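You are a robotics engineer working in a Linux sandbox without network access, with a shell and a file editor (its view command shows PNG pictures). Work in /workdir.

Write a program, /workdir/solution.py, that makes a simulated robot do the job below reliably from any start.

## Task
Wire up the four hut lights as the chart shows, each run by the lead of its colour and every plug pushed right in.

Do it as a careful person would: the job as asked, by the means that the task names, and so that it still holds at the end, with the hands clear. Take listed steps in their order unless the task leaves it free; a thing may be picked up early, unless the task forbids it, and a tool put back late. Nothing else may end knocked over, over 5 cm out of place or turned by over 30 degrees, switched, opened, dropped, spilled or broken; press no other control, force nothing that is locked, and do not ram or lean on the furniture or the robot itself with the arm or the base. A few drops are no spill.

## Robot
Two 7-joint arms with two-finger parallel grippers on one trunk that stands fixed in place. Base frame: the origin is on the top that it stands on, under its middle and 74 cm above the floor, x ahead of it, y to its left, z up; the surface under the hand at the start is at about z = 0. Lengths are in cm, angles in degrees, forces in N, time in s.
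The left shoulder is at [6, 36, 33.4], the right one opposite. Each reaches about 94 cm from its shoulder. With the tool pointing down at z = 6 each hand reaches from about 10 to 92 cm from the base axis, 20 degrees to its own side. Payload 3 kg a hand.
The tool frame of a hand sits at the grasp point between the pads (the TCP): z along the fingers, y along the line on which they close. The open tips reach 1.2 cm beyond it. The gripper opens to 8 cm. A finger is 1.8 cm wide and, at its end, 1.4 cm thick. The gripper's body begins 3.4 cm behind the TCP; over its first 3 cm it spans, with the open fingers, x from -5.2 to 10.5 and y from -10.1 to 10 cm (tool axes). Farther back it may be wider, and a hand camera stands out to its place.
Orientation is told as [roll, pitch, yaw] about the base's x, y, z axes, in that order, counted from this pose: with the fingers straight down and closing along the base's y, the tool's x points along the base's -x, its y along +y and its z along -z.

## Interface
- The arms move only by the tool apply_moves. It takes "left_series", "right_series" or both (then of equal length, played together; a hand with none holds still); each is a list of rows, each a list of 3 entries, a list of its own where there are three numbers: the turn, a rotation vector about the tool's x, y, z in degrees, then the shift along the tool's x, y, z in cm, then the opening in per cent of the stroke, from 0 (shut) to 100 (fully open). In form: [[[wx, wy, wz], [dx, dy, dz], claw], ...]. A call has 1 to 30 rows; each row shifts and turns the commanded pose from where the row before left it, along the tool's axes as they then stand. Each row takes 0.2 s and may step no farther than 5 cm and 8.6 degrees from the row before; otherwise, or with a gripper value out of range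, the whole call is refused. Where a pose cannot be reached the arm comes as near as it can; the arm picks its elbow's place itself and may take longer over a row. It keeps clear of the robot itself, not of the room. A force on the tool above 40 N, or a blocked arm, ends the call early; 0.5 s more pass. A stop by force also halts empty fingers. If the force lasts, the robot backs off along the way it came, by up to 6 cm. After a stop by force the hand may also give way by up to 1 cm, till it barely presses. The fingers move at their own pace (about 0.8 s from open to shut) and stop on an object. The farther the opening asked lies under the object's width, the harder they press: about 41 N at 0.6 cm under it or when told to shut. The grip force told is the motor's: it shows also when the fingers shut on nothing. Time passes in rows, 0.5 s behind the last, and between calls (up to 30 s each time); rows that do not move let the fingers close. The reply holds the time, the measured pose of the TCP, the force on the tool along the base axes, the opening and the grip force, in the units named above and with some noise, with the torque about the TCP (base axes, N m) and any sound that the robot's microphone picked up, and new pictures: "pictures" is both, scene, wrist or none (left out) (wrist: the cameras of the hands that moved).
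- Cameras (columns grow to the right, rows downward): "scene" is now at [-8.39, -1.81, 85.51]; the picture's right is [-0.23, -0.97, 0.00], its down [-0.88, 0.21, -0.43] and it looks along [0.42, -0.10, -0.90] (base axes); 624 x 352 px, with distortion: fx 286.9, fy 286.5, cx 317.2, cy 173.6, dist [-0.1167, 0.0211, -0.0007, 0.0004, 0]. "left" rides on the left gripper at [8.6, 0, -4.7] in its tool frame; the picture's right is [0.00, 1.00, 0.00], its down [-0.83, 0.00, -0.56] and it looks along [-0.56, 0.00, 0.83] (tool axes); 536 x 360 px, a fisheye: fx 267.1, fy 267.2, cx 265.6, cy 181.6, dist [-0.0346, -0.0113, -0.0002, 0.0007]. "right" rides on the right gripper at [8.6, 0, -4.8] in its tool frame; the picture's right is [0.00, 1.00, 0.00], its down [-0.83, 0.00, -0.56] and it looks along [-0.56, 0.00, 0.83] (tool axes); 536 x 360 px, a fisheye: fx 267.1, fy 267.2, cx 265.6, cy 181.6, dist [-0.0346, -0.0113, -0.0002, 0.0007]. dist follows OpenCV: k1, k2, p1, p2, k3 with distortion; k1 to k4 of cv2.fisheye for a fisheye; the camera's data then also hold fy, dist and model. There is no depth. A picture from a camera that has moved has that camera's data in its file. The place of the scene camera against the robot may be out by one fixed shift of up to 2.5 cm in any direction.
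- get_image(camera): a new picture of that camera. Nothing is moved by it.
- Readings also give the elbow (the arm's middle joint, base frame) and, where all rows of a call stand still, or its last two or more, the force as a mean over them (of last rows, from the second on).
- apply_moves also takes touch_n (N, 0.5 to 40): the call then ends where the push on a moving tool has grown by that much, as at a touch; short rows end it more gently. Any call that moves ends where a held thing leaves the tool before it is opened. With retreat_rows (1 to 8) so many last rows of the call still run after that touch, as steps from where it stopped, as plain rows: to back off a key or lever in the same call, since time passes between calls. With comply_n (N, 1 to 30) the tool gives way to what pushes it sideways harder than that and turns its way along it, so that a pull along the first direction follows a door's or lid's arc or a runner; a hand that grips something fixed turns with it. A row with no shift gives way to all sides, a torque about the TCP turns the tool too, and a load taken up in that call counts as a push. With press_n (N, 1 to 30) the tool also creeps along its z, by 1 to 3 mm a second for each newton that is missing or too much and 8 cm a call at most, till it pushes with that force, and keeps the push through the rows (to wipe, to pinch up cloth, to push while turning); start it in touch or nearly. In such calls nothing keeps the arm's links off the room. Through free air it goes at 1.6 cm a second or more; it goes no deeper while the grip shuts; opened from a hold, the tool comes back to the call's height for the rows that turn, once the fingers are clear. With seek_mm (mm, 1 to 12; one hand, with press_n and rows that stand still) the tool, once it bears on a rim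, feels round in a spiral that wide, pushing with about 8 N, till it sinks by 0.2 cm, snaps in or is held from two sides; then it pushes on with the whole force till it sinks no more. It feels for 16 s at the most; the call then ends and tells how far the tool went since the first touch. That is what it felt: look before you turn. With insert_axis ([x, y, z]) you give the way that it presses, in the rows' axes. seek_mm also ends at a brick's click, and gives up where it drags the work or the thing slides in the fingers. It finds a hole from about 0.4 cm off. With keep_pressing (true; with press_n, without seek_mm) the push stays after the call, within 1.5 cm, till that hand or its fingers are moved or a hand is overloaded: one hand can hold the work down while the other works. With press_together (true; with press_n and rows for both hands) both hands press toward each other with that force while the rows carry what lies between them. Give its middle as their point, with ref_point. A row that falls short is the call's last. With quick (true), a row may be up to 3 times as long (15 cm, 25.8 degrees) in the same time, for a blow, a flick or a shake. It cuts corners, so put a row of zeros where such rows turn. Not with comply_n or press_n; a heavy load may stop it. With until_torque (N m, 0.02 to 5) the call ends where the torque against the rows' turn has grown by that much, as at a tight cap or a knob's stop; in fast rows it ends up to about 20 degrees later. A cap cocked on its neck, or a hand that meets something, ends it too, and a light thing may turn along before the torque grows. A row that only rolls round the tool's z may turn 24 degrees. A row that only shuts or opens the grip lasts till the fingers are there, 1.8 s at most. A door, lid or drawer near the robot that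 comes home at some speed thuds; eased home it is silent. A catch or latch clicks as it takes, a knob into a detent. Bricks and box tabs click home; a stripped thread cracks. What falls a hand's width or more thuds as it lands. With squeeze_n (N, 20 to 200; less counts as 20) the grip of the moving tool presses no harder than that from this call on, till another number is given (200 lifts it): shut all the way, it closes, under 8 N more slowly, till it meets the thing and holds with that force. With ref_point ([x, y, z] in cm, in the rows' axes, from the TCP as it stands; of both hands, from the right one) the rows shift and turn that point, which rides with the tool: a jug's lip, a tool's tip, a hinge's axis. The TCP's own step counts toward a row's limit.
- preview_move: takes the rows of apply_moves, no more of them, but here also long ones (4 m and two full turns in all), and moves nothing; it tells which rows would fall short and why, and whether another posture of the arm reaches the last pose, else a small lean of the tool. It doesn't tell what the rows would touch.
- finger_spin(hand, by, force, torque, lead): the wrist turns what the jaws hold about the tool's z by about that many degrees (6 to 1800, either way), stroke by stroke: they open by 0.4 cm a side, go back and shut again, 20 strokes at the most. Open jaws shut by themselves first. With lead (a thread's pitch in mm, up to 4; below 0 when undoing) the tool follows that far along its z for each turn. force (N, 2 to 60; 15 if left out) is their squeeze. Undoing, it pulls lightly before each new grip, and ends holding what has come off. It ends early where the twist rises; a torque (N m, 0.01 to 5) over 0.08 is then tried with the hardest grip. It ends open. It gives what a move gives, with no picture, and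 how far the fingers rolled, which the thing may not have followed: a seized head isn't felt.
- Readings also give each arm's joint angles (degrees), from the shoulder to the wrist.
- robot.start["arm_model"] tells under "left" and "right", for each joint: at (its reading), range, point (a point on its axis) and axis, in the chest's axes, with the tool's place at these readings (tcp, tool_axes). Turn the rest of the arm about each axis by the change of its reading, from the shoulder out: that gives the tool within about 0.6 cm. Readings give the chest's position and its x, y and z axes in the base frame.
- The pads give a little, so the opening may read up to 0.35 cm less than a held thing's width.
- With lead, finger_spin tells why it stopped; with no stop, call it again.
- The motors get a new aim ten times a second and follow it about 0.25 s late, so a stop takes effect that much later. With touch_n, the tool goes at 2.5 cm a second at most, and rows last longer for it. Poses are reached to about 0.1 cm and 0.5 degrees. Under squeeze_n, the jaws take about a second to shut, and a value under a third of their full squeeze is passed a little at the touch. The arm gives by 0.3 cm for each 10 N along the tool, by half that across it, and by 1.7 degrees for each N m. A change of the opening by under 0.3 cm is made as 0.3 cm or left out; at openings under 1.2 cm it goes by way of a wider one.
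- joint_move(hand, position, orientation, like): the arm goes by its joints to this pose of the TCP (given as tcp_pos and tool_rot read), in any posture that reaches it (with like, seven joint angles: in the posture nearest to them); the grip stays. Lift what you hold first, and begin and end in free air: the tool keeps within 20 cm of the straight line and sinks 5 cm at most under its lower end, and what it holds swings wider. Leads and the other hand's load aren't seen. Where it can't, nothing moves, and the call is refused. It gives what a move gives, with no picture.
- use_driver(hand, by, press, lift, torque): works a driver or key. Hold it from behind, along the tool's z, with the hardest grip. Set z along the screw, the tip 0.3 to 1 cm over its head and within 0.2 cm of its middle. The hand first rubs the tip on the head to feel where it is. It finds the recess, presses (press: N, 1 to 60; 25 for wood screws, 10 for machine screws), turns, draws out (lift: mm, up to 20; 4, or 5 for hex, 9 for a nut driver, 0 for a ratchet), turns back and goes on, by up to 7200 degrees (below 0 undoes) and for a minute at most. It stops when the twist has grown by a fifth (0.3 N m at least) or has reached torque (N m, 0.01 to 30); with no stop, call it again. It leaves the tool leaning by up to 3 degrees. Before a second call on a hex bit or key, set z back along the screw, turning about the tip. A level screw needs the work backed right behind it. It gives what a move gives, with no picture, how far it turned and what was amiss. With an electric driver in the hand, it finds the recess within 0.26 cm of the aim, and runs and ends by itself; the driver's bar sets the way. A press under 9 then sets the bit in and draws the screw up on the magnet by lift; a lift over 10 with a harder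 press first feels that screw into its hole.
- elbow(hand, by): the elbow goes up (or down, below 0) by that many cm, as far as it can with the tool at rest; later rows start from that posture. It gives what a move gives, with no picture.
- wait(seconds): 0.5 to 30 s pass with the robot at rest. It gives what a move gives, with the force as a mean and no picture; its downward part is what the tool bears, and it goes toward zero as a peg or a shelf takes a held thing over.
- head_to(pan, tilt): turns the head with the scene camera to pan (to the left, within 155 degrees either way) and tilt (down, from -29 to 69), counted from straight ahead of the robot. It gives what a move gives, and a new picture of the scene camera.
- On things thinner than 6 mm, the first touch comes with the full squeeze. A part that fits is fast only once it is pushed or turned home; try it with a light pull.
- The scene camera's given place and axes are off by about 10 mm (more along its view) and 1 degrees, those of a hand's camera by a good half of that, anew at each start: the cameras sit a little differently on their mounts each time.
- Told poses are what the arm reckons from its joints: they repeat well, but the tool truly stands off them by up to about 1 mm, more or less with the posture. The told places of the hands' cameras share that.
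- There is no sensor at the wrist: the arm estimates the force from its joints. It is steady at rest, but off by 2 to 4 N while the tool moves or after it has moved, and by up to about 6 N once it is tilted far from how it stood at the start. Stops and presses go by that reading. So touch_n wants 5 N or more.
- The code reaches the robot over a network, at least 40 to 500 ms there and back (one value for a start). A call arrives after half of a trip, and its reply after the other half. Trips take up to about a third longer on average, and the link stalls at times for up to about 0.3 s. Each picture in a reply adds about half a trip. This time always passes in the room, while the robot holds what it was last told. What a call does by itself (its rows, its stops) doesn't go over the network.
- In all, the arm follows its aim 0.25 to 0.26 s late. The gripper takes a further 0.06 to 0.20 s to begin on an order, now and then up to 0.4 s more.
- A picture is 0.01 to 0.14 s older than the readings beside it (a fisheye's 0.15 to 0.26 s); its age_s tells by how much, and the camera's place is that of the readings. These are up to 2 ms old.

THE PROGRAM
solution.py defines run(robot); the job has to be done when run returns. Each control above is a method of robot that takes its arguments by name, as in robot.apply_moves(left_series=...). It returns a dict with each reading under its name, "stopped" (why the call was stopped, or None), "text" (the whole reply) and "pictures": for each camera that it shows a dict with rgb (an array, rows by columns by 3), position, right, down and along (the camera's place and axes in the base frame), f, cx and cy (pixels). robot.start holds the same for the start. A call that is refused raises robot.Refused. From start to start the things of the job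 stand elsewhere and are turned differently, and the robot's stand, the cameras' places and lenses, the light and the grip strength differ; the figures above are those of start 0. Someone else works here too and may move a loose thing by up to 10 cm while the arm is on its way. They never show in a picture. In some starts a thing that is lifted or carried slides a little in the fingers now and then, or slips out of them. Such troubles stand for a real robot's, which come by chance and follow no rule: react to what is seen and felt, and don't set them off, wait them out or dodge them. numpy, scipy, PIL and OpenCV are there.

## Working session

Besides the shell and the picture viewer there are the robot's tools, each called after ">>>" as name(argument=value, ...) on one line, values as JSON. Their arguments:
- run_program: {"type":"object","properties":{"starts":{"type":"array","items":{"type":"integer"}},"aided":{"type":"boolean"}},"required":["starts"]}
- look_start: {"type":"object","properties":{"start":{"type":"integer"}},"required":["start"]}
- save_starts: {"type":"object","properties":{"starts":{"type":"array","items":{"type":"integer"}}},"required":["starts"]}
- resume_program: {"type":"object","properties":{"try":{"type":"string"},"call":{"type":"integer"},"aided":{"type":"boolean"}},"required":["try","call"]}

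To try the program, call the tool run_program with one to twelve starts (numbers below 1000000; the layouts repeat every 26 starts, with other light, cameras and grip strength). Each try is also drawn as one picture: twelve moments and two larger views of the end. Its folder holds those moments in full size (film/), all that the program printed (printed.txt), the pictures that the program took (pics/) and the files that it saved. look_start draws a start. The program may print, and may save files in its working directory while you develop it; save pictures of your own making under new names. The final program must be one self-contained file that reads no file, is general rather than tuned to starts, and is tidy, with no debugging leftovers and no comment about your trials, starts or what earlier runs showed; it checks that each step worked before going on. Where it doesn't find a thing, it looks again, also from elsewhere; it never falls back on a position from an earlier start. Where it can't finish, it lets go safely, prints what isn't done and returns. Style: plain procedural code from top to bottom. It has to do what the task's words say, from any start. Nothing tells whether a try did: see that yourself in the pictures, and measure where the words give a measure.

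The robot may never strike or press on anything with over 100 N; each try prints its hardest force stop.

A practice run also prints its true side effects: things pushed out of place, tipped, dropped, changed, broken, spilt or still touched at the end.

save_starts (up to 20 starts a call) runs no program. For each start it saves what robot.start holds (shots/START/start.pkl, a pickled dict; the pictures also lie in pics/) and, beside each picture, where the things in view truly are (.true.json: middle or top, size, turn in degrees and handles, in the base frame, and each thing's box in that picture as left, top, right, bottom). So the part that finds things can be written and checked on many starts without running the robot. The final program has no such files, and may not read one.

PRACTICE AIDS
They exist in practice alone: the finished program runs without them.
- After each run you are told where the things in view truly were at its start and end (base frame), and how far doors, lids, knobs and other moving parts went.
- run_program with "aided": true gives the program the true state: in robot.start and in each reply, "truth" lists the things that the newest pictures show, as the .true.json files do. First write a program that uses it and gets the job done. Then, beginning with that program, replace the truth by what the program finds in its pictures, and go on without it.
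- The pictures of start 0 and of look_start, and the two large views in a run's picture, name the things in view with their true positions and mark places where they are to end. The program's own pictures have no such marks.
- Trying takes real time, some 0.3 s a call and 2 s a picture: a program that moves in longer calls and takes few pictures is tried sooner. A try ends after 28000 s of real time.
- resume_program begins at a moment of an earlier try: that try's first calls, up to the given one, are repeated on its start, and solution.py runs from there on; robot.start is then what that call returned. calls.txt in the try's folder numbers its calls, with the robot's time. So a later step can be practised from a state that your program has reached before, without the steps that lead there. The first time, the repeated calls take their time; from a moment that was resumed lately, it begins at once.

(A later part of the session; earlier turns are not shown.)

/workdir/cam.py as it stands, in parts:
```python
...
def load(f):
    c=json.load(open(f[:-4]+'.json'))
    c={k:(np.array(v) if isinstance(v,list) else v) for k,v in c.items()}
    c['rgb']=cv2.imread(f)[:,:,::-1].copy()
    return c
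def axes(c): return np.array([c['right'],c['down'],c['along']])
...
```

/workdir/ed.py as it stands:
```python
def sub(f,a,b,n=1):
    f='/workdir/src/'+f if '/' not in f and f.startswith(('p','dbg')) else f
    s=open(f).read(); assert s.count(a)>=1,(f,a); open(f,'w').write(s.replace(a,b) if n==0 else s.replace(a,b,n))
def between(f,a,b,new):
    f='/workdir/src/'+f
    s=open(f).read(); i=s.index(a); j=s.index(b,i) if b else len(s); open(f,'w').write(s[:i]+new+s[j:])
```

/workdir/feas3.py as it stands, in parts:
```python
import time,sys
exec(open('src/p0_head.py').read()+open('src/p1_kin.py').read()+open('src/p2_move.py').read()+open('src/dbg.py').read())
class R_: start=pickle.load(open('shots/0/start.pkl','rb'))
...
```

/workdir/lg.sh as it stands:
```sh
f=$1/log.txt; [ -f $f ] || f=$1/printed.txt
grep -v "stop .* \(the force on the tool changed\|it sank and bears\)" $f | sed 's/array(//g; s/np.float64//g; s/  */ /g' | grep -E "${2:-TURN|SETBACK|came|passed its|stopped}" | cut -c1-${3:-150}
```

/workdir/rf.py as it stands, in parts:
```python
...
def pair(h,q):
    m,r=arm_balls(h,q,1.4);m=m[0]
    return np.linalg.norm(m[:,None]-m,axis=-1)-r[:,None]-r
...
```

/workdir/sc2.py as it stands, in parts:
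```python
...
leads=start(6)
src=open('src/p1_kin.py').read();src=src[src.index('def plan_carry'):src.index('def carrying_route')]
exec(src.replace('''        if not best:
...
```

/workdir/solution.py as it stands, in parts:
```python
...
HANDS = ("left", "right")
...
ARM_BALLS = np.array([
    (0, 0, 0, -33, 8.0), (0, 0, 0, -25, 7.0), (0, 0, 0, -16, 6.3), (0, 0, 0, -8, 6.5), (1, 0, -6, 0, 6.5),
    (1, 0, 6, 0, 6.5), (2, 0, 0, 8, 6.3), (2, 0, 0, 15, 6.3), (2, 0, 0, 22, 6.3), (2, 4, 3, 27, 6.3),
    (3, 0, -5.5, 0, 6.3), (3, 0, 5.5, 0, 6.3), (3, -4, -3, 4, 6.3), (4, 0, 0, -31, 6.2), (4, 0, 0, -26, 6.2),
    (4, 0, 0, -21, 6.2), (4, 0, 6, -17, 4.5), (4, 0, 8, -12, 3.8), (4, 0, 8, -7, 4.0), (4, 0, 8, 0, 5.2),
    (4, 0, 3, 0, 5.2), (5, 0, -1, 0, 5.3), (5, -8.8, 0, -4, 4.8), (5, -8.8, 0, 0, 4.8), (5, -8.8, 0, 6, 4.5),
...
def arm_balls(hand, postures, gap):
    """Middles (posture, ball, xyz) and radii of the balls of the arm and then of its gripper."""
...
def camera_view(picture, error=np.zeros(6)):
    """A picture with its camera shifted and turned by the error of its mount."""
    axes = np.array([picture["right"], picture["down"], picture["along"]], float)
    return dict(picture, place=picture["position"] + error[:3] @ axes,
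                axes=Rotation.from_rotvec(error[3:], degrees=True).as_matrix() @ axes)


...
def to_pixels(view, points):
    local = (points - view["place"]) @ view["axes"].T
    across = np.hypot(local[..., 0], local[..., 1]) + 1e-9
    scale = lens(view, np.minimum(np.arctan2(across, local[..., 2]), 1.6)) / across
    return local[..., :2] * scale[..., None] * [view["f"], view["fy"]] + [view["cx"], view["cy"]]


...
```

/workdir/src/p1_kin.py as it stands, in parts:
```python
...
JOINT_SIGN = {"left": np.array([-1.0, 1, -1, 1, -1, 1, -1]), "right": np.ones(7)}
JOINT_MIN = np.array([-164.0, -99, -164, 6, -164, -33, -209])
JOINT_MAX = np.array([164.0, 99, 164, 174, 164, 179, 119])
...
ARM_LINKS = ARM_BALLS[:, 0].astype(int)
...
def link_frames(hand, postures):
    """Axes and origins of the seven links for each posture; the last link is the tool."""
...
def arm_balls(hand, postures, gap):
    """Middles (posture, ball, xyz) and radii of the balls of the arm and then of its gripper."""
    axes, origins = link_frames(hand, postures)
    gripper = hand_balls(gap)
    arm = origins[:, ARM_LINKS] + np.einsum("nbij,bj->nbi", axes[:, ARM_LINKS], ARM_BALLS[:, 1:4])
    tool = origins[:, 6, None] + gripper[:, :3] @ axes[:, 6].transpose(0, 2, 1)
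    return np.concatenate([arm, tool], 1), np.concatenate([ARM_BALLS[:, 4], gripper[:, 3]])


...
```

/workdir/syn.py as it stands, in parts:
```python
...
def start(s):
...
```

```bash
cd /workdir && sh lg.sh runs/016_start0 "TURN|SETBACK|came|passed its|stopped|refused|hover|shut|seek" 170 | head -150
```

```text
70 TURN 0 yellow [33.1 2.3] 98 left tow plug [33.1 2.3] to [46.9 91.6] turn -180 tilt -12 tips 0.33 cost 2.19 cpu 1.8
78 hover fit [ 0.26 -0.41 -1.03] 0 0.95
78 SETBACK it does not lie as it did
98 TURN 1 black [26. 8.8] 89 left tow plug [26. 8.8] to [33. 85.5] turn -180 tilt 8 tips 0.33 cost 2.97 cpu 3.8
114 hover fit [ 0.18 -0.03 -0.19] 1 0.98
120 shut 1.22 short 0.10 [26.29 8.84 1.58] [0.6 0.7 0.1]
123 refused left [ -56. 71. 75. 162. -100. 59. 15.] [-67. 69. 88. 162. -74. 71. -1.] [ 2. 5.3 5.5 8.5 6.5 32.3 4.2]
123 refused left [ -56. 71. 75. 162. -100. 59. 15.] [-62. 70. 82. 162. -87. 65. 7.] [ 2.1 5.3 5.9 8.5 6.5 32.3 4.2]
123 refused left [ -56. 71. 75. 162. -100. 59. 15.] [-80. 94. 81. 170. -99. 84. -1.] [ 3.2 5.3 6.1 8.5 1.9 32.3 0.8]
123 refused left [ -56. 71. 75. 162. -100. 59. 15.] [ -68. 82. 78. 166. -100. 72. 7.] [ 3.2 5.3 6.1 8.5 4.3 32.3 2.5]
123 refused left [ -56. 71. 75. 162. -100. 59. 15.] [-67. 49. 97. 170. -88. 59. 15.] [ 3.1 5.3 6.1 8.5 2.3 31.1 1.2]
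123 refused left [ -56. 71. 75. 162. -100. 59. 15.] [-62. 60. 86. 166. -94. 59. 15.] [ 3.1 5.3 6.1 8.5 4.3 32.2 2.7]
132 refused left [-60. 82. 86. 158. -67. 91. 6.] [-101. 84. 96. 168. -68. 88. -25.] [ 2.9 8.9 4.4 12.8 3.2 33.3 1.8]
132 refused left [-60. 82. 86. 158. -67. 91. 6.] [-81. 83. 91. 163. -68. 89. -9.] [ 2.9 8.9 4.3 12.8 5.9 33.3 3.8]
163 TURN 2 red [31.6 30.6] 91 left tow plug [31.6 30.6] to [39.9 97.6] turn -180 tilt 8 tips 0.33 cost 3.20 cpu 2.5
174 refused left [-77. 33. 86. 156. -58. 71. -0.] [-100. 60. 85. 162. -84. 63. -20.] [ 3.4 6.7 3.3 19.5 6.5 48.4 4.2]
176 refused left [-88. 45. 85. 159. -70. 65. -11.] [-100. 60. 85. 162. -84. 63. -20.] [ 4.3 6.7 5.6 19.5 6.5 51.9 4.2]
176 refused left [-88. 45. 85. 159. -70. 65. -11.] [-96. 40. 92. 162. -72. 59. -25.] [ 4.3 6.7 5.6 19.5 6.3 51.4 4.1]
176 refused left [-88. 45. 85. 159. -70. 65. -11.] [-112. 80. 106. 169. -62. 90. -30.] [ 4.3 6.7 5.6 19.5 2.7 50.4 1.3]
176 refused left [-88. 45. 85. 159. -70. 65. -11.] [-100. 63. 96. 164. -66. 78. -21.] [ 4.3 6.7 5.6 19.5 5.4 50.4 3.4]
180 refused left [-110. 75. 112. 167. -58. 90. -24.] [-113. 78. 92. 169. -79. 77. -33.] [ 8.4 11.6 10. 19.5 2.6 50.7 1.4]
180 refused left [-110. 75. 112. 167. -58. 90. -24.] [-112. 76. 102. 168. -69. 84. -28.] [10.4 14.6 10.1 19.5 3.3 50.7 1.8]
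180 refused left [-110. 75. 112. 167. -58. 90. -24.] [-116. 65. 111. 167. -64. 89. -18.] [12.7 15.7 11. 19.5 3.5 50.7 2. ]
180 SETBACK the left arm found no way
198 TURN 3 yellow [33.1 2.3] 98 left tow plug [33.1 2.3] to [46.9 91.6] turn -180 tilt -12 tips 0.33 cost 3.50 cpu 2.3
208 hover fit [ 0.17 -0.25 -0.65] 0 0.95
213 shut 1.22 short 0.07 [33.29 1.85 1.72] [-1.1 -0.1 2.4]
248 TURN 4 blue [36.8 13.1] 60 left tow plug [36.8 13.1] to [22. 78.5] turn -60 tilt 30 tips 0.33 cost 4.00 cpu 1.7
262 hover fit [-0.09 -0.19 0.19] 0 0.91
268 shut 0.0 short 0.10 [35.99 12.85 2.08] [-2.1 0.1 10.2]
268 SETBACK the fingers did not get it
296 TURN 5 red [31.5 30.6] 90 left tow cord [31.3 25.7] to [39.9 92.6] turn 177 tilt 30 tips -0.05 cost 4.40 cpu 2.8
306 refused left [-72. 26. 86. 163. -49. 85. -21.] [-83. 52. 93. 168. -53. 77. -33.] [ 4.9 6.7 3.1 19.5 1.9 41.8 1.6]
306 refused left [-72. 26. 86. 163. -49. 85. -21.] [-78. 39. 89. 166. -51. 81. -27.] [ 5.5 6.7 3.1 19.5 1.9 42.5 2.7]
309 refused left [-104. 60. 88. 160. -81. 70. -46.] [-119. 83. 70. 168. -92. 66. -52.] [ 6.3 5.4 8.2 19.5 3.7 56.1 1.9]
309 refused left [-104. 60. 88. 160. -81. 70. -46.] [-112. 72. 79. 164. -86. 68. -49.] [ 8. 6. 8.2 19.5 5.5 56.1 3.5]
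309 refused left [-104. 60. 88. 160. -81. 70. -46.] [-118. 77. 101. 169. -66. 82. -56.] [ 8.4 8.6 8.2 19.5 3. 54.9 1.5]
309 refused left [-104. 60. 88. 160. -81. 70. -46.] [-111. 69. 94. 164. -74. 76. -51.] [ 8.4 8.6 8.2 19.5 5.2 56.1 3.3]
311 refused left [-110. 56. 86. 159. -72. 60. -50.] [-127. 75. 72. 162. -77. 52. -57.] [11.8 7. 12.8 19.5 6.5 55.6 4. ]
312 refused left [-118. 63. 79. 161. -73. 54. -54.] [-127. 75. 72. 162. -77. 52. -57.] [13. 7. 16.6 19.5 6.5 55.6 4. ]
312 refused left [-118. 63. 79. 161. -73. 54. -54.] [-129. 84. 92. 169. -61. 76. -54.] [10.9 7.2 14.5 19.5 2.8 55.6 1.5]
312 refused left [-118. 63. 79. 161. -73. 54. -54.] [-124. 74. 85. 165. -67. 65. -54.] [11.7 7.2 14.9 19.5 5. 55.7 3.1]
312 SETBACK the left arm found no way
331 TURN 6 red [31.6 30.6] 91 left tow plug [31.6 30.6] to [39.9 97.6] turn -180 tilt 8 tips 0.33 cost 4.79 cpu 3.1
344 refused left [-67. 62. 96. 154. -33. 68. -18.] [-103. 55. 91. 169. -69. 45. -39.] [ 3.3 11.2 3.9 18. 2.6 32.7 1.4]
346 refused left [-85. 58. 93. 162. -51. 56. -29.] [-103. 55. 91. 169. -69. 45. -39.] [ 3.3 11.2 4.8 19.5 2.6 42. 1.4]
346 refused left [-85. 58. 93. 162. -51. 56. -29.] [-94. 56. 92. 165. -60. 50. -34.] [ 3.3 11.7 4.8 19.5 4.7 42. 2.8]
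348 refused left [-106. 68. 110. 166. -50. 70. -35.] [-115. 52. 93. 169. -76. 50. -35.] [ 6.2 10. 7.2 19.5 2.6 46.5 1.4]
348 refused left [-106. 68. 110. 166. -50. 70. -35.] [-110. 60. 101. 168. -63. 60. -35.] [ 6.2 13.8 7.2 19.5 3.5 46.5 1.9]
349 refused left [-104. 67. 112. 167. -47. 61. -26.] [-107. 58. 108. 169. -55. 43. -19.] [ 5.6 18.9 7.2 19.5 3.3 42.6 1.5]
349 refused left [-104. 67. 112. 167. -47. 61. -26.] [-104. 71. 97. 168. -51. 63. -19.] [ 6.1 15.4 7.5 19.5 3.6 42.6 1.9]
349 refused left [-104. 67. 112. 167. -47. 61. -26.] [-125. 76. 112. 169. -68. 55. -36.] [ 6.1 20.6 8.5 19.5 3.3 42.6 1.5]
350 refused left [-114. 72. 112. 168. -58. 58. -31.] [-125. 76. 112. 169. -68. 55. -36.] [ 6.3 22.5 10. 19.5 3.3 47.9 1.5]
350 SETBACK the left arm found no way
374 TURN 7 blue [38.2 12.5] 62 left tow cord [34.1 5.6] to [22. 70.4] turn -9 tilt 8 tips -0.05 cost 5.14 cpu 2.4
391 shut 0.19 short 0.13 [33.97 5.44 1.38] [0.3 0.7 0.3]
400 refused left [ 47. -25. -66. 169. -35. 54. 68.] [ 17. -45. -85. 166. -66. 53. 47.] [10. 8.9 11.3 18.9 3.8 51.3 1.4]
401 refused left [ 30. -32. -73. 168. -47. 51. 56.] [ 17. -45. -85. 166. -66. 53. 47.] [19.4 9.7 20.1 18.9 3.8 51.3 1.9]
403 refused left [ 22. -35. -77. 167. -54. 50. 49.] [ 17. -45. -85. 166. -66. 53. 47.] [24.2 9.7 21.4 18.9 3.9 51.3 2.1]
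403 refused left [ 22. -35. -77. 167. -54. 50. 49.] [ 33. -25. -104. 163. -70. 28. 47.] [24.2 5.7 21.4 19. 3.9 51.4 2.1]
403 refused left [ 22. -35. -77. 167. -54. 50. 49.] [ 28. -30. -91. 165. -62. 39. 48.] [24.2 7.4 21.4 19. 3.9 51.4 2.1]
428 TURN 8 red [31. 31.5] 78 left tow cord [29.3 21.7] to [40. 87.4] turn -16 tilt 30 tips -0.05 cost 5.21 cpu 4.9
451 shut 0.13 short 0.13 [28.96 20.88 1.54] [ 1. -0.2 0.6]
456 refused left [ 87. -18. -39. 168. -59. 69. -202.] [ 31. -10. -51. 169. -129. 34. -193.] [ 3.6 7.9 6.7 15.2 4.4 26. 1.5]
458 refused left [ 56. -13. -42. 168. -93. 50. -198.] [ 31. -10. -51. 169. -129. 34. -193.] [ 3.6 7.9 6.7 19.2 4.4 40.1 1.5]
458 refused left [ 56. -13. -42. 168. -93. 50. -198.] [ 43. -11. -47. 168. -111. 42. -195.] [ 3.6 8.7 6.7 19.5 4.8 40.1 1.6]
458 refused left [ 56. -13. -42. 168. -93. 50. -198.] [ 56. -17. -55. 169. -118. 55. -185.] [ 3.5 9.5 6.7 19.5 3.8 40.1 1.3]
458 refused left [ 56. -13. -42. 168. -93. 50. -198.] [ 56. -15. -48. 169. -106. 53. -191.] [ 3.5 9.5 6.7 19.5 4.5 40.1 1.5]
458 refused left [ 56. -13. -42. 168. -93. 50. -198.] [ 56. -20. -72. 169. -122. 33. -193.] [ 3.6 8.9 6.7 19.5 2.7 40.1 1.2]
458 refused left [ 56. -13. -42. 168. -93. 50. -198.] [ 56. -17. -57. 169. -108. 42. -195.] [ 3.6 9.5 6.7 19.5 3.8 40.1 1.4]
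491 TURN 9 green [19.6 12.3] 103 right tow plug [19.6 12.3] to [27.3 31.5] turn 0 tilt 8 tips 0.33 cost 1.86 cpu 6.7
515 hover fit [0.04 0.04 0.11] -6 0.97
521 shut 1.22 short 0.07 [19.57 12.22 1.66] [0.5 1.1 1.3]
549 TURN 10 green [ 23. -21.3] -98 left green hut turn 0 tilt 30 tips 0.12 cost 1.66 cpu 1.8
566 hover fit [ 0.03 -0.05 -0.01] 0 0.65
572 shut 1.22 short 0.09 [ 23.17 -20.62 1.58] [1. 1.7 0.7]
586 seek green hut [-0.18 -0.04 0.08] 1.22 [0.6 1.4 0.5] ['uch: [0.77, 0.01, 0.0]', 'heard: snap']
603 TURN 11 green [26.1 13. ] 91 right 4 turn 0 tilt 12 tips 0.12 cost 1.30 cpu 2.2
616 hover fit [0.02 0.03 0.08] 0 0.95
622 shut 1.23 short 0.02 [26.16 12.55 1.49] [-0.6 0. 0.3]
635 seek 4 [-0.09 -0.03 0.05] 1.23 [-3.1 0.2 -0.8] ['ch: [0.77, 0.02, 0.06]', 'heard: snap']
655 TURN 12 blue [32.3 24.6] -74 right tow plug [32.3 24.6] to [27.5 -7.5] turn -180 tilt -12 tips 0.33 cost -3.72 cpu 1.2
662 hover fit [-0.01 0.01 -0.06] 0 0.93
668 shut 1.22 short 0.04 [32.2 24.8 1.69] [-1. 1.3 0.9]
696 TURN 13 blue [27.5 -7.6] -77 left tow plug [27.5 -7.6] to [ 27.6 -25.5] turn 0 tilt 8 tips 0.33 cost 2.26 cpu 0.9
710 hover fit [0.09 0.01 0. ] -1 0.95
716 shut 1.22 short 0.04 [27.6 -7.39 1.65] [ 0.4 0.6 -0.4]
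745 TURN 14 blue [ 27.3 -25.5] -81 left blue hut turn 0 tilt 30 tips 0.12 cost 2.27 cpu 0.9
753 hover fit [0.1 0.09 0.14] -3 0.73
759 shut 1.25 short 0.09 [ 27.36 -24.65 1.55] [0.8 1.6 0.1]
775 seek blue hut [-0.24 0.01 0.06] 1.25 [0.9 1.4 1.8] ['uch: [0.8, 0.02, 0.02]', 'heard: snap']
793 TURN 15 blue [25.9 2.9] 82 right 2 turn 0 tilt 12 tips 0.12 cost 0.92 cpu 1.6
806 hover fit [-0.02 0.04 0.08] 0 0.97
811 shut 1.23 short 0.02 [25.79 2.5 1.48] [-0.8 0.3 -0.1]
824 seek 2 [-0.07 -0.03 0.06] 1.23 [-0.9 2.1 -1.9] ['ch: [0.76, 0.01, 0.08]', 'heard: snap']
845 TURN 16 black [35.7 33. ] -87 right tow plug [35.7 33. ] to [25.4 -1.5] turn 0 tilt 8 tips 0.33 cost -3.48 cpu 0.9
858 hover fit [-0.08 0.05 0.05] -1 0.97
864 shut 1.2 short 0.04 [35.65 33.15 1.63] [0.3 2.4 1.1]
900 TURN 17 yellow [40.6 39.3] -98 left tow plug [40.6 39.3] to [21.4 4.5] turn 0 tilt 30 tips 0.33 cost -0.35 cpu 1.6
909 refused right [ 18. -33. 16. 102. 2. 65. 23.] [ 0. -60. 0. 110. 0. 60. 0.] [ 3.4 72.7 6.9 16.5 30.2 33.3 15. ]
919 hover fit [ 0.1 -0.1 -0.09] -1 0.82
925 shut 1.18 short 0.06 [40.79 39.89 1.84] [0.7 0.8 0.5]
930 refused left [-107. 53. 82. 160. -39. 51. -73.] [-102. 75. 83. 169. -73. 49. -41.] [ 3.3 8.9 6. 19.5 2.8 45.8 1.5]
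930 refused left [-107. 53. 82. 160. -39. 51. -73.] [-104. 64. 83. 164. -56. 50. -57.] [ 3.3 8.9 6.5 19.5 5.3 52.1 3.3]
933 refused left [-100. 73. 88. 162. -50. 68. -42.] [-96. 92. 85. 165. -67. 79. -25.] [ 2.3 12.7 5.9 19.5 4.9 43.2 2.1]
933 refused left [-100. 73. 88. 162. -50. 68. -42.] [-98. 82. 87. 164. -58. 74. -33.] [ 2.3 12.7 5.9 19.5 5.7 45.7 3.6]
935 refused left [-83. 66. 96. 162. -54. 73. -18.] [-73. 55. 84. 166. -82. 41. -9.] [ 2.3 9.6 6.5 15.8 4.4 38.1 2.7]
935 refused left [-83. 66. 96. 162. -54. 73. -18.] [-78. 60. 90. 164. -68. 57. -14.] [ 2.4 10.5 6.5 18.5 5.5 39.8 3.5]
935 refused left [-83. 66. 96. 162. -54. 73. -18.] [-67. 54. 93. 165. -59. 70. -1.] [ 3.1 9.1 6.7 13.9 4.9 34.2 3. ]
937 refused left [-72. 73. 92. 157. -53. 79. -10.] [-74. 80. 89. 163. -74. 65. -9.] [ 3.1 12.4 3.5 16.6 6.1 35.4 4. ]
937 SETBACK the left arm found no way
963 TURN 18 red [32.8 63.9] 0 left tow cord [32.3 56.9] to [17.5 -7.6] turn -84 tilt -12 tips -0.05 cost -2.61 cpu 6.5
988 shut 0.22 short 0.08 [32.3 56.68 1.38] [-0.6 0.8 0. ]
991 refused left [ 49. -49. -102. 162. -98. 54. -53.] [ 74. -37. -84. 163. -47. 71. -49.] [11.1 4.8 8.8 19.5 6. 54. 3.7]
991 refused left [ 49. -49. -102. 162. -98. 54. -53.] [ 61. -43. -93. 162. -73. 62. -51.] [18.1 4.8 17.3 19.5 6.2 54. 4.1]
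991 refused left [ 49. -49. -102. 162. -98. 54. -53.] [ 55. -46. -98. 162. -85. 58. -52.] [22.2 4.8 21.3 19.5 6.5 54. 4.2]
991 refused left [ 49. -49. -102. 162. -98. 54. -53.] [ 45. -38. -82. 164. -63. 57. -65.] [21.7 4.8 19.6 19.5 5.3 53. 3.3]
991 refused left [ 49. -49. -102. 162. -98. 54. -53.] [ 47. -43. -92. 163. -80. 55. -59.] [24.3 4.8 21.9 19.5 5.9 53.5 3.8]
991 refused left [ 49. -49. -102. 162. -98. 54. -53.] [ 49. -65. -88. 162. -77. 82. -57.] [21.7 4.8 19.6 19.5 6.2 54. 4. ]
991 refused left [ 49. -49. -102. 162. -98. 54. -53.] [ 49. -57. -95. 162. -88. 68. -55.] [23.7 4.8 22.5 19.5 6.4 54. 4.2]
991 refused left [ 49. -49. -102. 162. -98. 54. -53.] [ 47. -29. -73. 169. -79. 58. -41.] [19.5 4.8 16. 19.5 3. 52.5 1.5]
991 refused left [ 49. -49. -102. 162. -98. 54. -53.] [ 48. -39. -88. 165. -89. 56. -47.] [23. 4.8 21. 19.5 4.7 53.3 2.9]
991 refused left [ 49. -49. -102. 162. -98. 54. -53.] [ 60. -24. -98. 164. -62. 42. -65.] [21.2 4.8 20.3 19.5 5.6 52.4 3.5]
991 refused left [ 49. -49. -102. 162. -98. 54. -53.] [ 54. -36. -100. 163. -80. 48. -59.] [23.3 4.8 22.6 19.5 6.2 53.4 4. ]
991 SETBACK the left arm found no way
1018 TURN 19 red [32. 63.9] 0 left tow cord [31.9 59.4] to [39.9 93.1] turn 90 tilt 8 tips -0.05 cost 4.79 cpu 1.8
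1040 shut 0.14 short 0.11 [31.85 59.21 1.37] [0.4 0.7 0.4]
1066 TURN 20 black [26.8 17.7] -88 right tow plug [26.8 17.7] to [ 27.5 -10.5] turn 0 tilt 8 tips 0.33 cost -2.83 cpu 1.2
1086 hover fit [ 0.02 -0.02 0.12] 0 0.93
1092 shut 1.22 short 0.08 [26.73 17.74 1.62] [0.7 2.3 1.2]
1124 TURN 21 red [29.3 37.4] -113 left tow cord [32.3 46.3] to [21.4 4.5] turn 15 tilt 30 tips -0.05 cost 0.68 cpu 4.2
1153 shut 0.18 short 0.08 [32.44 47.16 1.52] [-0.7 0.9 -0.5]
1158 refused left [-128. 61. 83. 163. -46. 65. -82.] [-124. 79. 71. 168. -57. 68. -65.] [ 5. 7.2 9.3 19.5 3.6 53.5 1.8]
1158 refused left [-128. 61. 83. 163. -46. 65. -82.] [-126. 70. 77. 165. -52. 66. -73.] [ 9.9 7.8 13.7 19.5 4.8 54.9 2.8]
1161 refused left [-102. 64. 79. 161. -42. 71. -50.] [-105. 71. 79. 171. -63. 61. -41.] [ 2.2 6.9 4.4 19.5 1.5 46.5 0.5]
1163 refused left [-95. 60. 88. 161. -31. 73. -41.] [-83. 47. 92. 168. -46. 53. -25.] [ 1.8 8.9 3.7 18.3 3.3 41.2 1.8]
1164 refused left [-89. 54. 90. 164. -39. 63. -34.] [-83. 47. 92. 168. -46. 53. -25.] [ 1.8 8.9 3.7 18.3 3.3 41.2 1.8]
1164 refused left [-89. 54. 90. 164. -39. 63. -34.] [-87. 88. 70. 166. -63. 73. -17.] [ 1.8 6.7 2.5 14.2 4.9 38.6 2.8]
1164 refused left [-89. 54. 90. 164. -39. 63. -34.] [-88. 71. 80. 165. -51. 68. -25.] [ 1.8 8.1 2.5 19.3 5. 41.9 3. ]
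1167 refused left [-73. 68. 96. 161. -52. 81. -2.] [-67. 84. 86. 163. -77. 85. 7.] [ 4.5 9.2 5.5 12.3 5.7 34. 3.7]
1168 refused left [-70. 76. 91. 162. -65. 83. 3.] [-67. 84. 86. 163. -77. 85. 7.] [ 4.5 9.2 5.7 12.3 5.7 34. 3.7]
1168 SETBACK the left arm found no way
1197 TURN 22 black [ 27.5 -10.2] -90 left IN turn 0 tilt 12 tips 0.12 cost 0.47 cpu 1.7
1207 hover fit [ 0.13 -0.21 0.01] -2 0.85
1213 shut 1.22 short 0.04 [27.61 -9.94 1.5 ] [-0.1 0.8 -0.6]
1225 seek IN [-0.04 -0.05 0.04] 1.22 [-2.2 0.8 0.5] ['h: [0.76, -0.01, 0.02]', 'heard: snap']
1246 TURN 23 black [30.1 41.6] 84 right cells turn 0 tilt 30 tips 0.33 cost 2.24 cpu 1.4
1267 hover fit [ 0.03 0.02 -0.03] 1 0.9
1273 shut 1.22 short 0.10 [30.1 40.86 1.9 ] [-1.2 1.5 2.5]
1287 seek cells [ 0.18 -0.02 0.04] 1.22 [ 0.4 0.1 -1.5] ['h: [0.96, -0.02, 0.06]', 'heard: snap']
```

```bash
cd /workdir && cat > rf2.py <<'E'
exec(open('rf.py').read().split("B=np.array")[0])
def pts(h,q):
    a,o=link_frames(h,q);return a[0],o[0]
# search over one ball on link i (position) and one ball on link j that best separate refused from accepted
S=[(pts(h,np.array(q)),1) for h,q in bad]+[(pts(h,np.array(q)),0) for h,q in good]
A=np.array([s[0][0] for s in S]);O=np.array([s[0][1] for s in S]);y=np.array([s[1] for s in S])
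res=[]
for li in (4,5):
  for lj in (0,1,2):
    gi=np.mgrid[-8:9:4,-12:13:4,-28:9:6].reshape(3,-1).T if li==4 else np.mgrid[-12:5:4,-8:9:4,-8:9:4].reshape(3,-1).T
    gj=np.mgrid[-4:5:4,-8:9:4,-20:21:5].reshape(3,-1).T
    P=O[:,li,None]+np.einsum('nij,bj->nbi',A[:,li],gi);Q=O[:,lj,None]+np.einsum('nij,bj->nbi',A[:,lj],gj)
    D=np.linalg.norm(P[:,:,None]-Q[:,None],axis=-1)
    auc=(D[y==1][:,None]<D[y==0][None]).mean((0,1))
    for k in np.argsort(-auc.ravel())[:4]:
        i,j=np.unravel_index(k,auc.shape);res.append((auc[i,j].round(3),li,gi[i],lj,gj[j],np.percentile(D[y==1,i,j],[50,90,100]).round(1),np.percentile(D[y==0,i,j],[0,10,50]).round(1)))
for r in sorted(res,key=lambda r:-r[0])[:14]:print(*r)
E
python rf2.py
```

```text
0.945 4 [ 0 -4 -4] 0 [ -4   0 -10] [24.6 25.6 25.9] [23.2 25.7 26.8]
0.939 4 [  0  -4 -10] 0 [ -4   0 -10] [25.5 26.7 27.2] [23.2 26.7 27.8]
0.936 5 [ 4 -8  0] 0 [-4  0 -5] [18.9 19.9 20.9] [18.3 19.7 21.2]
0.935 4 [-4  0 -4] 0 [ -4   0 -10] [29.8 31.2 31.5] [28.  31.1 32.2]
0.935 5 [ 0 -4  0] 0 [ -4   0 -10] [24.7 25.7 26.4] [23.5 25.5 26.9]
0.933 4 [  4 -12  -4] 0 [-4  0 -5] [14.4 15.6 18.1] [14.4 15.6 17.1]
0.93 5 [ 0 -8  0] 0 [-4  0 -5] [20.4 21.7 22.4] [19.7 20.9 23.1]
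0.925 5 [ 0 -4  0] 0 [-4  0 -5] [23.4 24.6 25.3] [22.9 23.9 25.4]
0.887 4 [  4  -8 -22] 2 [  4   8 -20] [37.3 37.7 38.3] [36.7 37.4 38.1]
0.886 4 [  8 -12   8] 2 [ 4  8 15] [32.2 32.7 33.5] [31.3 32.3 33.2]
0.885 4 [  4 -12  -4] 2 [ 4  4 -5] [11.  12.6 14.3] [ 8.3 11.3 13.9]
0.885 4 [  4  -8 -22] 2 [  4   8 -15] [32.6 33.  33.7] [31.9 32.7 33.4]
0.884 5 [ 4 -8 -4] 1 [ -4   0 -15] [24.1 25.4 26.1] [21.7 23.7 26.8]
0.883 5 [ 4 -8 -4] 1 [ -4   0 -20] [27.5 28.6 29.3] [25.4 27.2 30.1]
```

```bash
cd /workdir && ls shots/0 start0 start0/pics runs/016_start0 | head -80; ls runs/016_start0/pics | head; ls runs/016_start0/film
```

```text
runs/016_start0:
calls.txt
d000_hover.pkl
d001_hover.pkl
d002_hover.pkl
d003_hover.pkl
d004_hover.pkl
d005_hover.pkl
d006_hover.pkl
d007_hover.pkl
d008_hover.pkl
d009_hover.pkl
d010_hover.pkl
d011_hover.pkl
d012_hover.pkl
d013_hover.pkl
d014_hover.pkl
d015_hover.pkl
d016_hover.pkl
d017_hover.pkl
d018_hover.pkl
d019_hover.pkl
d020_hover.pkl
d021_hover.pkl
d022_hover.pkl
d023_hover.pkl
d024_hover.pkl
d025_hover.pkl
film
film.png
log.txt
pics
printed.txt
solution.py
turn00.pkl
turn00.png
turn01.pkl
turn01.png
turn02.pkl
turn02.png
turn03.pkl
turn03.png
turn04.pkl
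turn04.png
turn05.pkl
turn05.png
turn06.pkl
turn06.png
turn07.pkl
turn07.png
turn08.pkl
turn08.png
turn09.pkl
turn09.png
turn10.pkl
turn10.png
turn11.pkl
turn11.png
turn12.pkl
turn12.png
turn13.pkl
turn13.png
turn14.pkl
turn14.png
turn15.pkl
turn15.png
turn16.pkl
turn16.png
turn17.pkl
turn17.png
turn18.pkl
turn18.png
turn19.pkl
turn19.png
turn20.pkl
turn20.png
turn21.pkl
turn21.png
turn22.pkl
turn22.png
000_left.json
000_left.png
000_right.json
000_right.png
000_scene.json
000_scene.png
014_right.json
014_right.png
018_right.json
018_right.png
00_0s.png
01_45s.png
02_93s.png
03_154s.png
04_246s.png
05_384s.png
06_587s.png
07_725s.png
08_896s.png
09_1109s.png
10_1365s.png
11_1632s.png
```

View /workdir/runs/016_start0/film/00_0s.png

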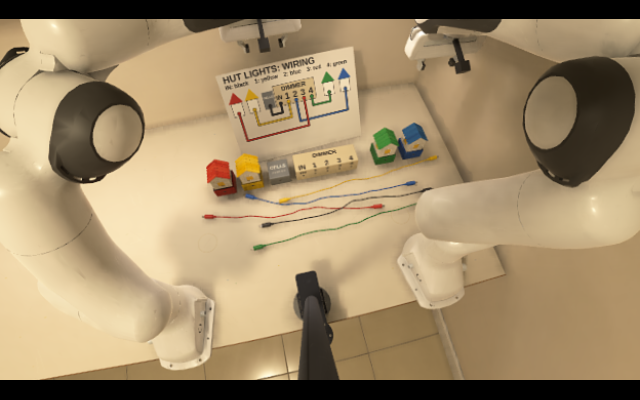

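View /workdir/runs/016_start0/film.png

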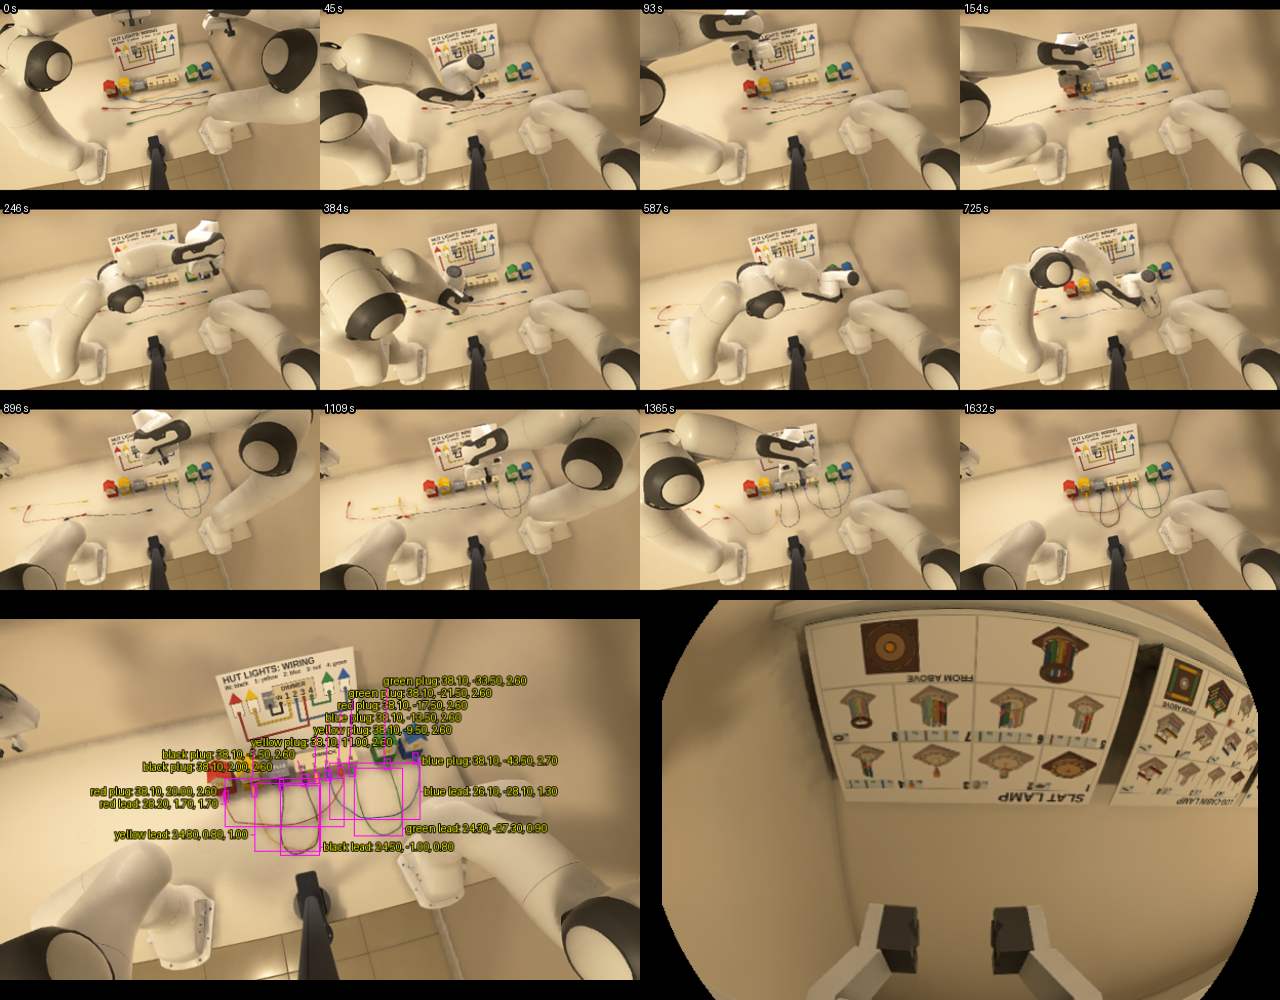

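```bash
cd /workdir && ls shots | head -30 && cat > ov.py <<'E'
import pickle,sys
exec(open('/workdir/solution.py').read())
ims=[]
for s in sys.argv[1:]:
    st=pickle.load(open(f'shots/{s}/start.pkl','rb'))
    v=camera_view(st['pictures']['scene']);im=cv2.resize(v['rgb'][...,::-1],None,fx=2,fy=2,interpolation=cv2.INTER_CUBIC)
    for h in HANDS:
        m,r=arm_balls(h,np.array(st[h+'_joint angles']),8);m=m[0]
        for k in range(len(ARM_BALLS)):
            d=np.linalg.norm(m[k]-v['place'])
            if (m[k]-v['place'])@v['axes'][2]<.3*d: continue
            p=to_pixels(v,m[k])*2
            cv2.circle(im,(int(p[0]),int(p[1])),int(2*v['f']*r[k]/d),(0,0,255) if 16<=k<=19 else (255,0,0) if k in(9,12) else (0,160,0),1)
    ims.append(im)
cv2.imwrite('v/a.png',np.vstack(ims))
E
python ov.py $(ls shots | head -2)
```

```text
0
1
10
11
12
13
14
15
16
17
18
19
2
20
21
22
23
24
25
3
4
5
6
7
8
9
```

View /workdir/v/a.png

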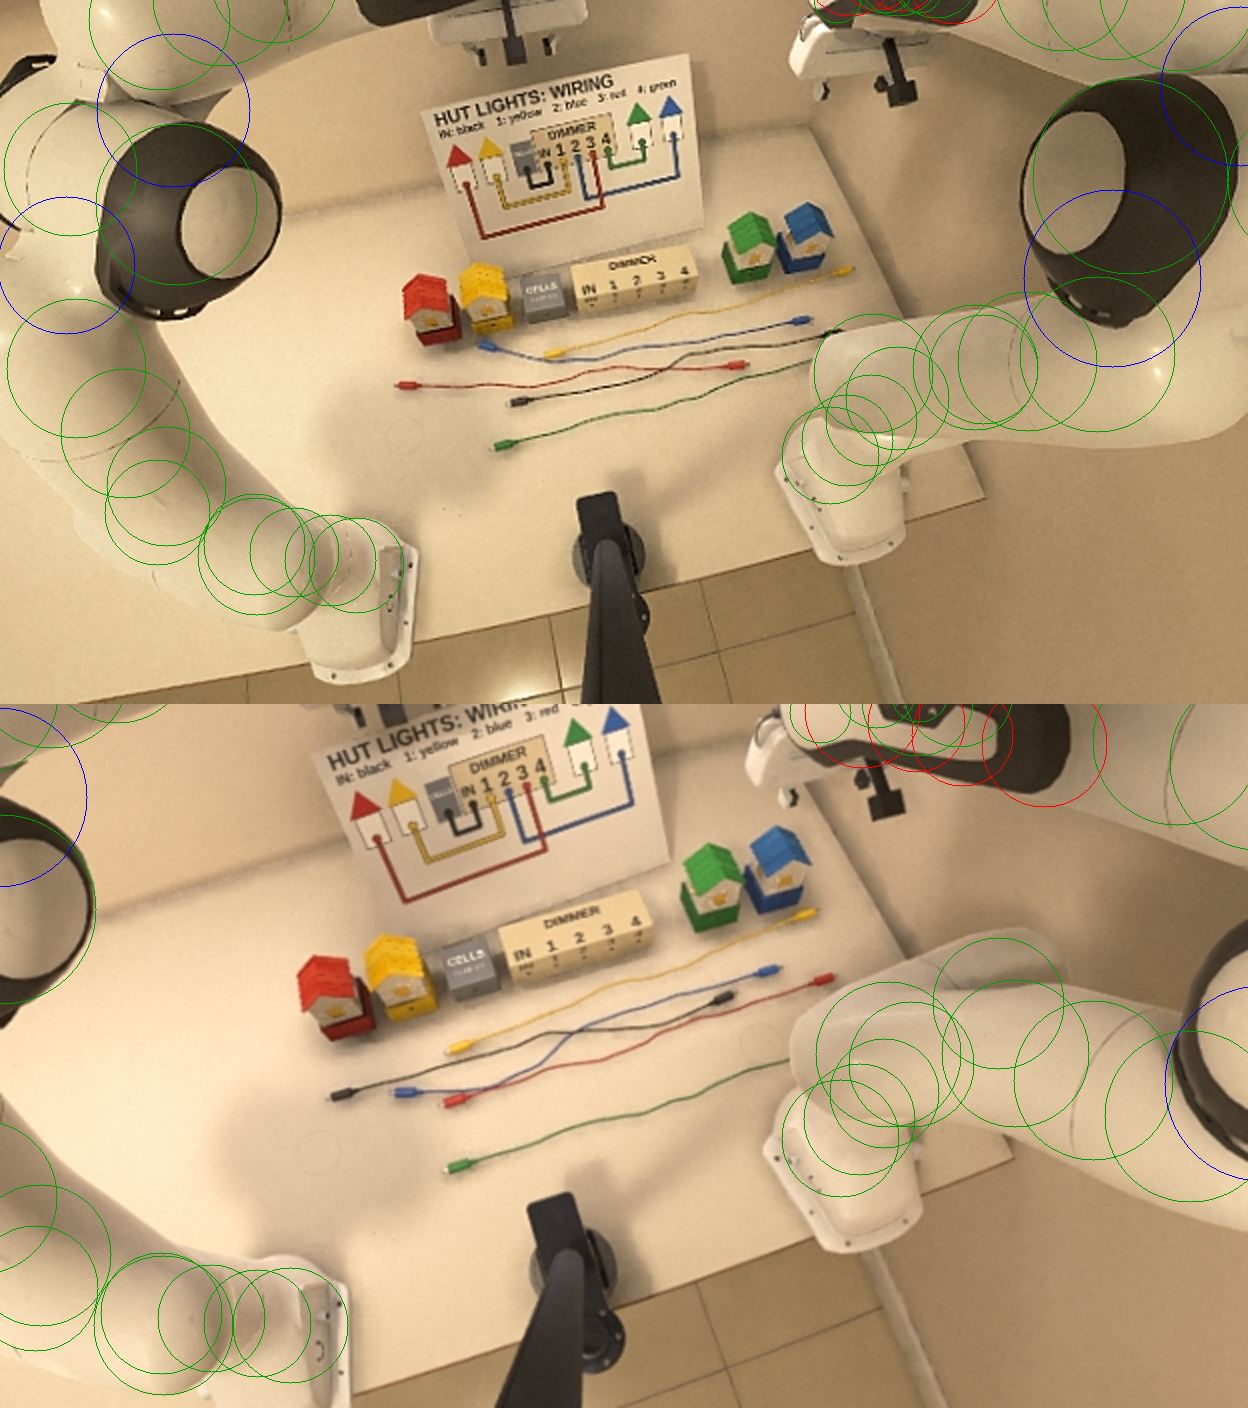

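```bash
cd /workdir && cp -r src src_016 && python - <<'E'
from ed import *
sub('p1_kin.py','''    arm = origins[:, ARM_LINKS] + np.einsum("nbij,bj->nbi", axes[:, ARM_LINKS], ARM_BALLS[:, 1:4])''',
'''    arm = origins[:, ARM_LINKS] + np.einsum("nbij,bj->nbi", axes[:, ARM_LINKS], ARM_BALLS[:, 1:4] * MIRROR[hand])''')
sub('p0_head.py','''JOINT_MIN = np''','''MIRROR = {"left": np.array([1.0, -1, 1]), "right": np.ones(3)}
JOINT_MIN = np''')
E
sh mk.sh; python rf.py | cut -c1-150 | head -14; python ov.py 0 2; cat >> rf2.py <<'E'
print()
for name,(I,J) in dict(fb=(range(16,21),range(0,4)),fs=(range(16,21),range(4,6)),all=(range(16,21),range(0,6)),f19=(range(19,20),range(0,4))).items():
    f=lambda S:np.array([pair(h,np.array(q))[np.ix_(I,J)].min() for h,q in S])
    print(name,'bad',np.sort(f(bad)).round(1)[-25:],'good',np.sort(f(good)).round(1)[:20])
E
python rf2.py | tail -12
```

```text
0.935 4 [-4  0 -4] 0 [ -4   0 -10] [29.8 31.2 31.5] [28.  31.1 32.2]
0.935 5 [ 0 -4  0] 0 [ -4   0 -10] [24.7 25.7 26.4] [23.5 25.5 26.9]
0.933 4 [  4 -12  -4] 0 [-4  0 -5] [14.4 15.6 18.1] [14.4 15.6 17.1]
0.93 5 [ 0 -8  0] 0 [-4  0 -5] [20.4 21.7 22.4] [19.7 20.9 23.1]
0.925 5 [ 0 -4  0] 0 [-4  0 -5] [23.4 24.6 25.3] [22.9 23.9 25.4]
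0.887 4 [  4  -8 -22] 2 [  4   8 -20] [37.3 37.7 38.3] [36.7 37.4 38.1]
0.886 4 [  8 -12   8] 2 [ 4  8 15] [32.2 32.7 33.5] [31.3 32.3 33.2]
0.885 4 [  4 -12  -4] 2 [ 4  4 -5] [11.  12.6 14.3] [ 8.3 11.3 13.9]
0.885 4 [  4  -8 -22] 2 [  4   8 -15] [32.6 33.  33.7] [31.9 32.7 33.4]
0.884 5 [ 4 -8 -4] 1 [ -4   0 -15] [24.1 25.4 26.1] [21.7 23.7 26.8]
0.883 5 [ 4 -8 -4] 1 [ -4   0 -20] [27.5 28.6 29.3] [25.4 27.2 30.1]
Traceback (most recent call last):
  File "<stdin>", line 4, in <module>
  File "/workdir/ed.py", line 3, in sub
    s=open(f).read(); assert s.count(a)>=1,(f,a); open(f,'w').write(s.replace(a,b) if n==0 else s.replace(a,b,n))
                             ^^^^^^^^^^^^^
AssertionError: ('/workdir/src/p0_head.py', 'JOINT_MIN = np')
Traceback (most recent call last):
  File "/workdir/rf.py", line 17, in <module>
    B=np.array([pair(h,np.array(q)) for h,q in bad]);Gd=np.array([pair(h,np.array(q)) for h,q in good])
                ~~~~^^^^^^^^^^^^^^^
  File "/workdir/rf.py", line 14, in pair
    m,r=arm_balls(h,q,1.4);m=m[0]
        ~~~~~~~~~^^^^^^^^^
  File "<string>", line 150, in arm_balls
NameError: name 'MIRROR' is not defined
Traceback (most recent call last):
  File "/workdir/ov.py", line 8, in <module>
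    m,r=arm_balls(h,np.array(st[h+'_joint angles']),8);m=m[0]
        ~~~~~~~~~^^^^^^^^^^^^^^^^^^^^^^^^^^^^^^^^^^^^^
  File "<string>", line 150, in arm_balls
NameError: name 'MIRROR' is not defined
Traceback (most recent call last):
  File "/workdir/rf2.py", line 21, in <module>
    print(name,'bad',np.sort(f(bad)).round(1)[-25:],'good',np.sort(f(good)).round(1)[:20])
                             ~^^^^^
  File "/workdir/rf2.py", line 20, in <lambda>
    f=lambda S:np.array([pair(h,np.array(q))[np.ix_(I,J)].min() for h,q in S])
                         ~~~~^^^^^^^^^^^^^^^
  File "<string>", line 14, in pair
  File "<string>", line 150, in arm_balls
NameError: name 'MIRROR' is not defined
```

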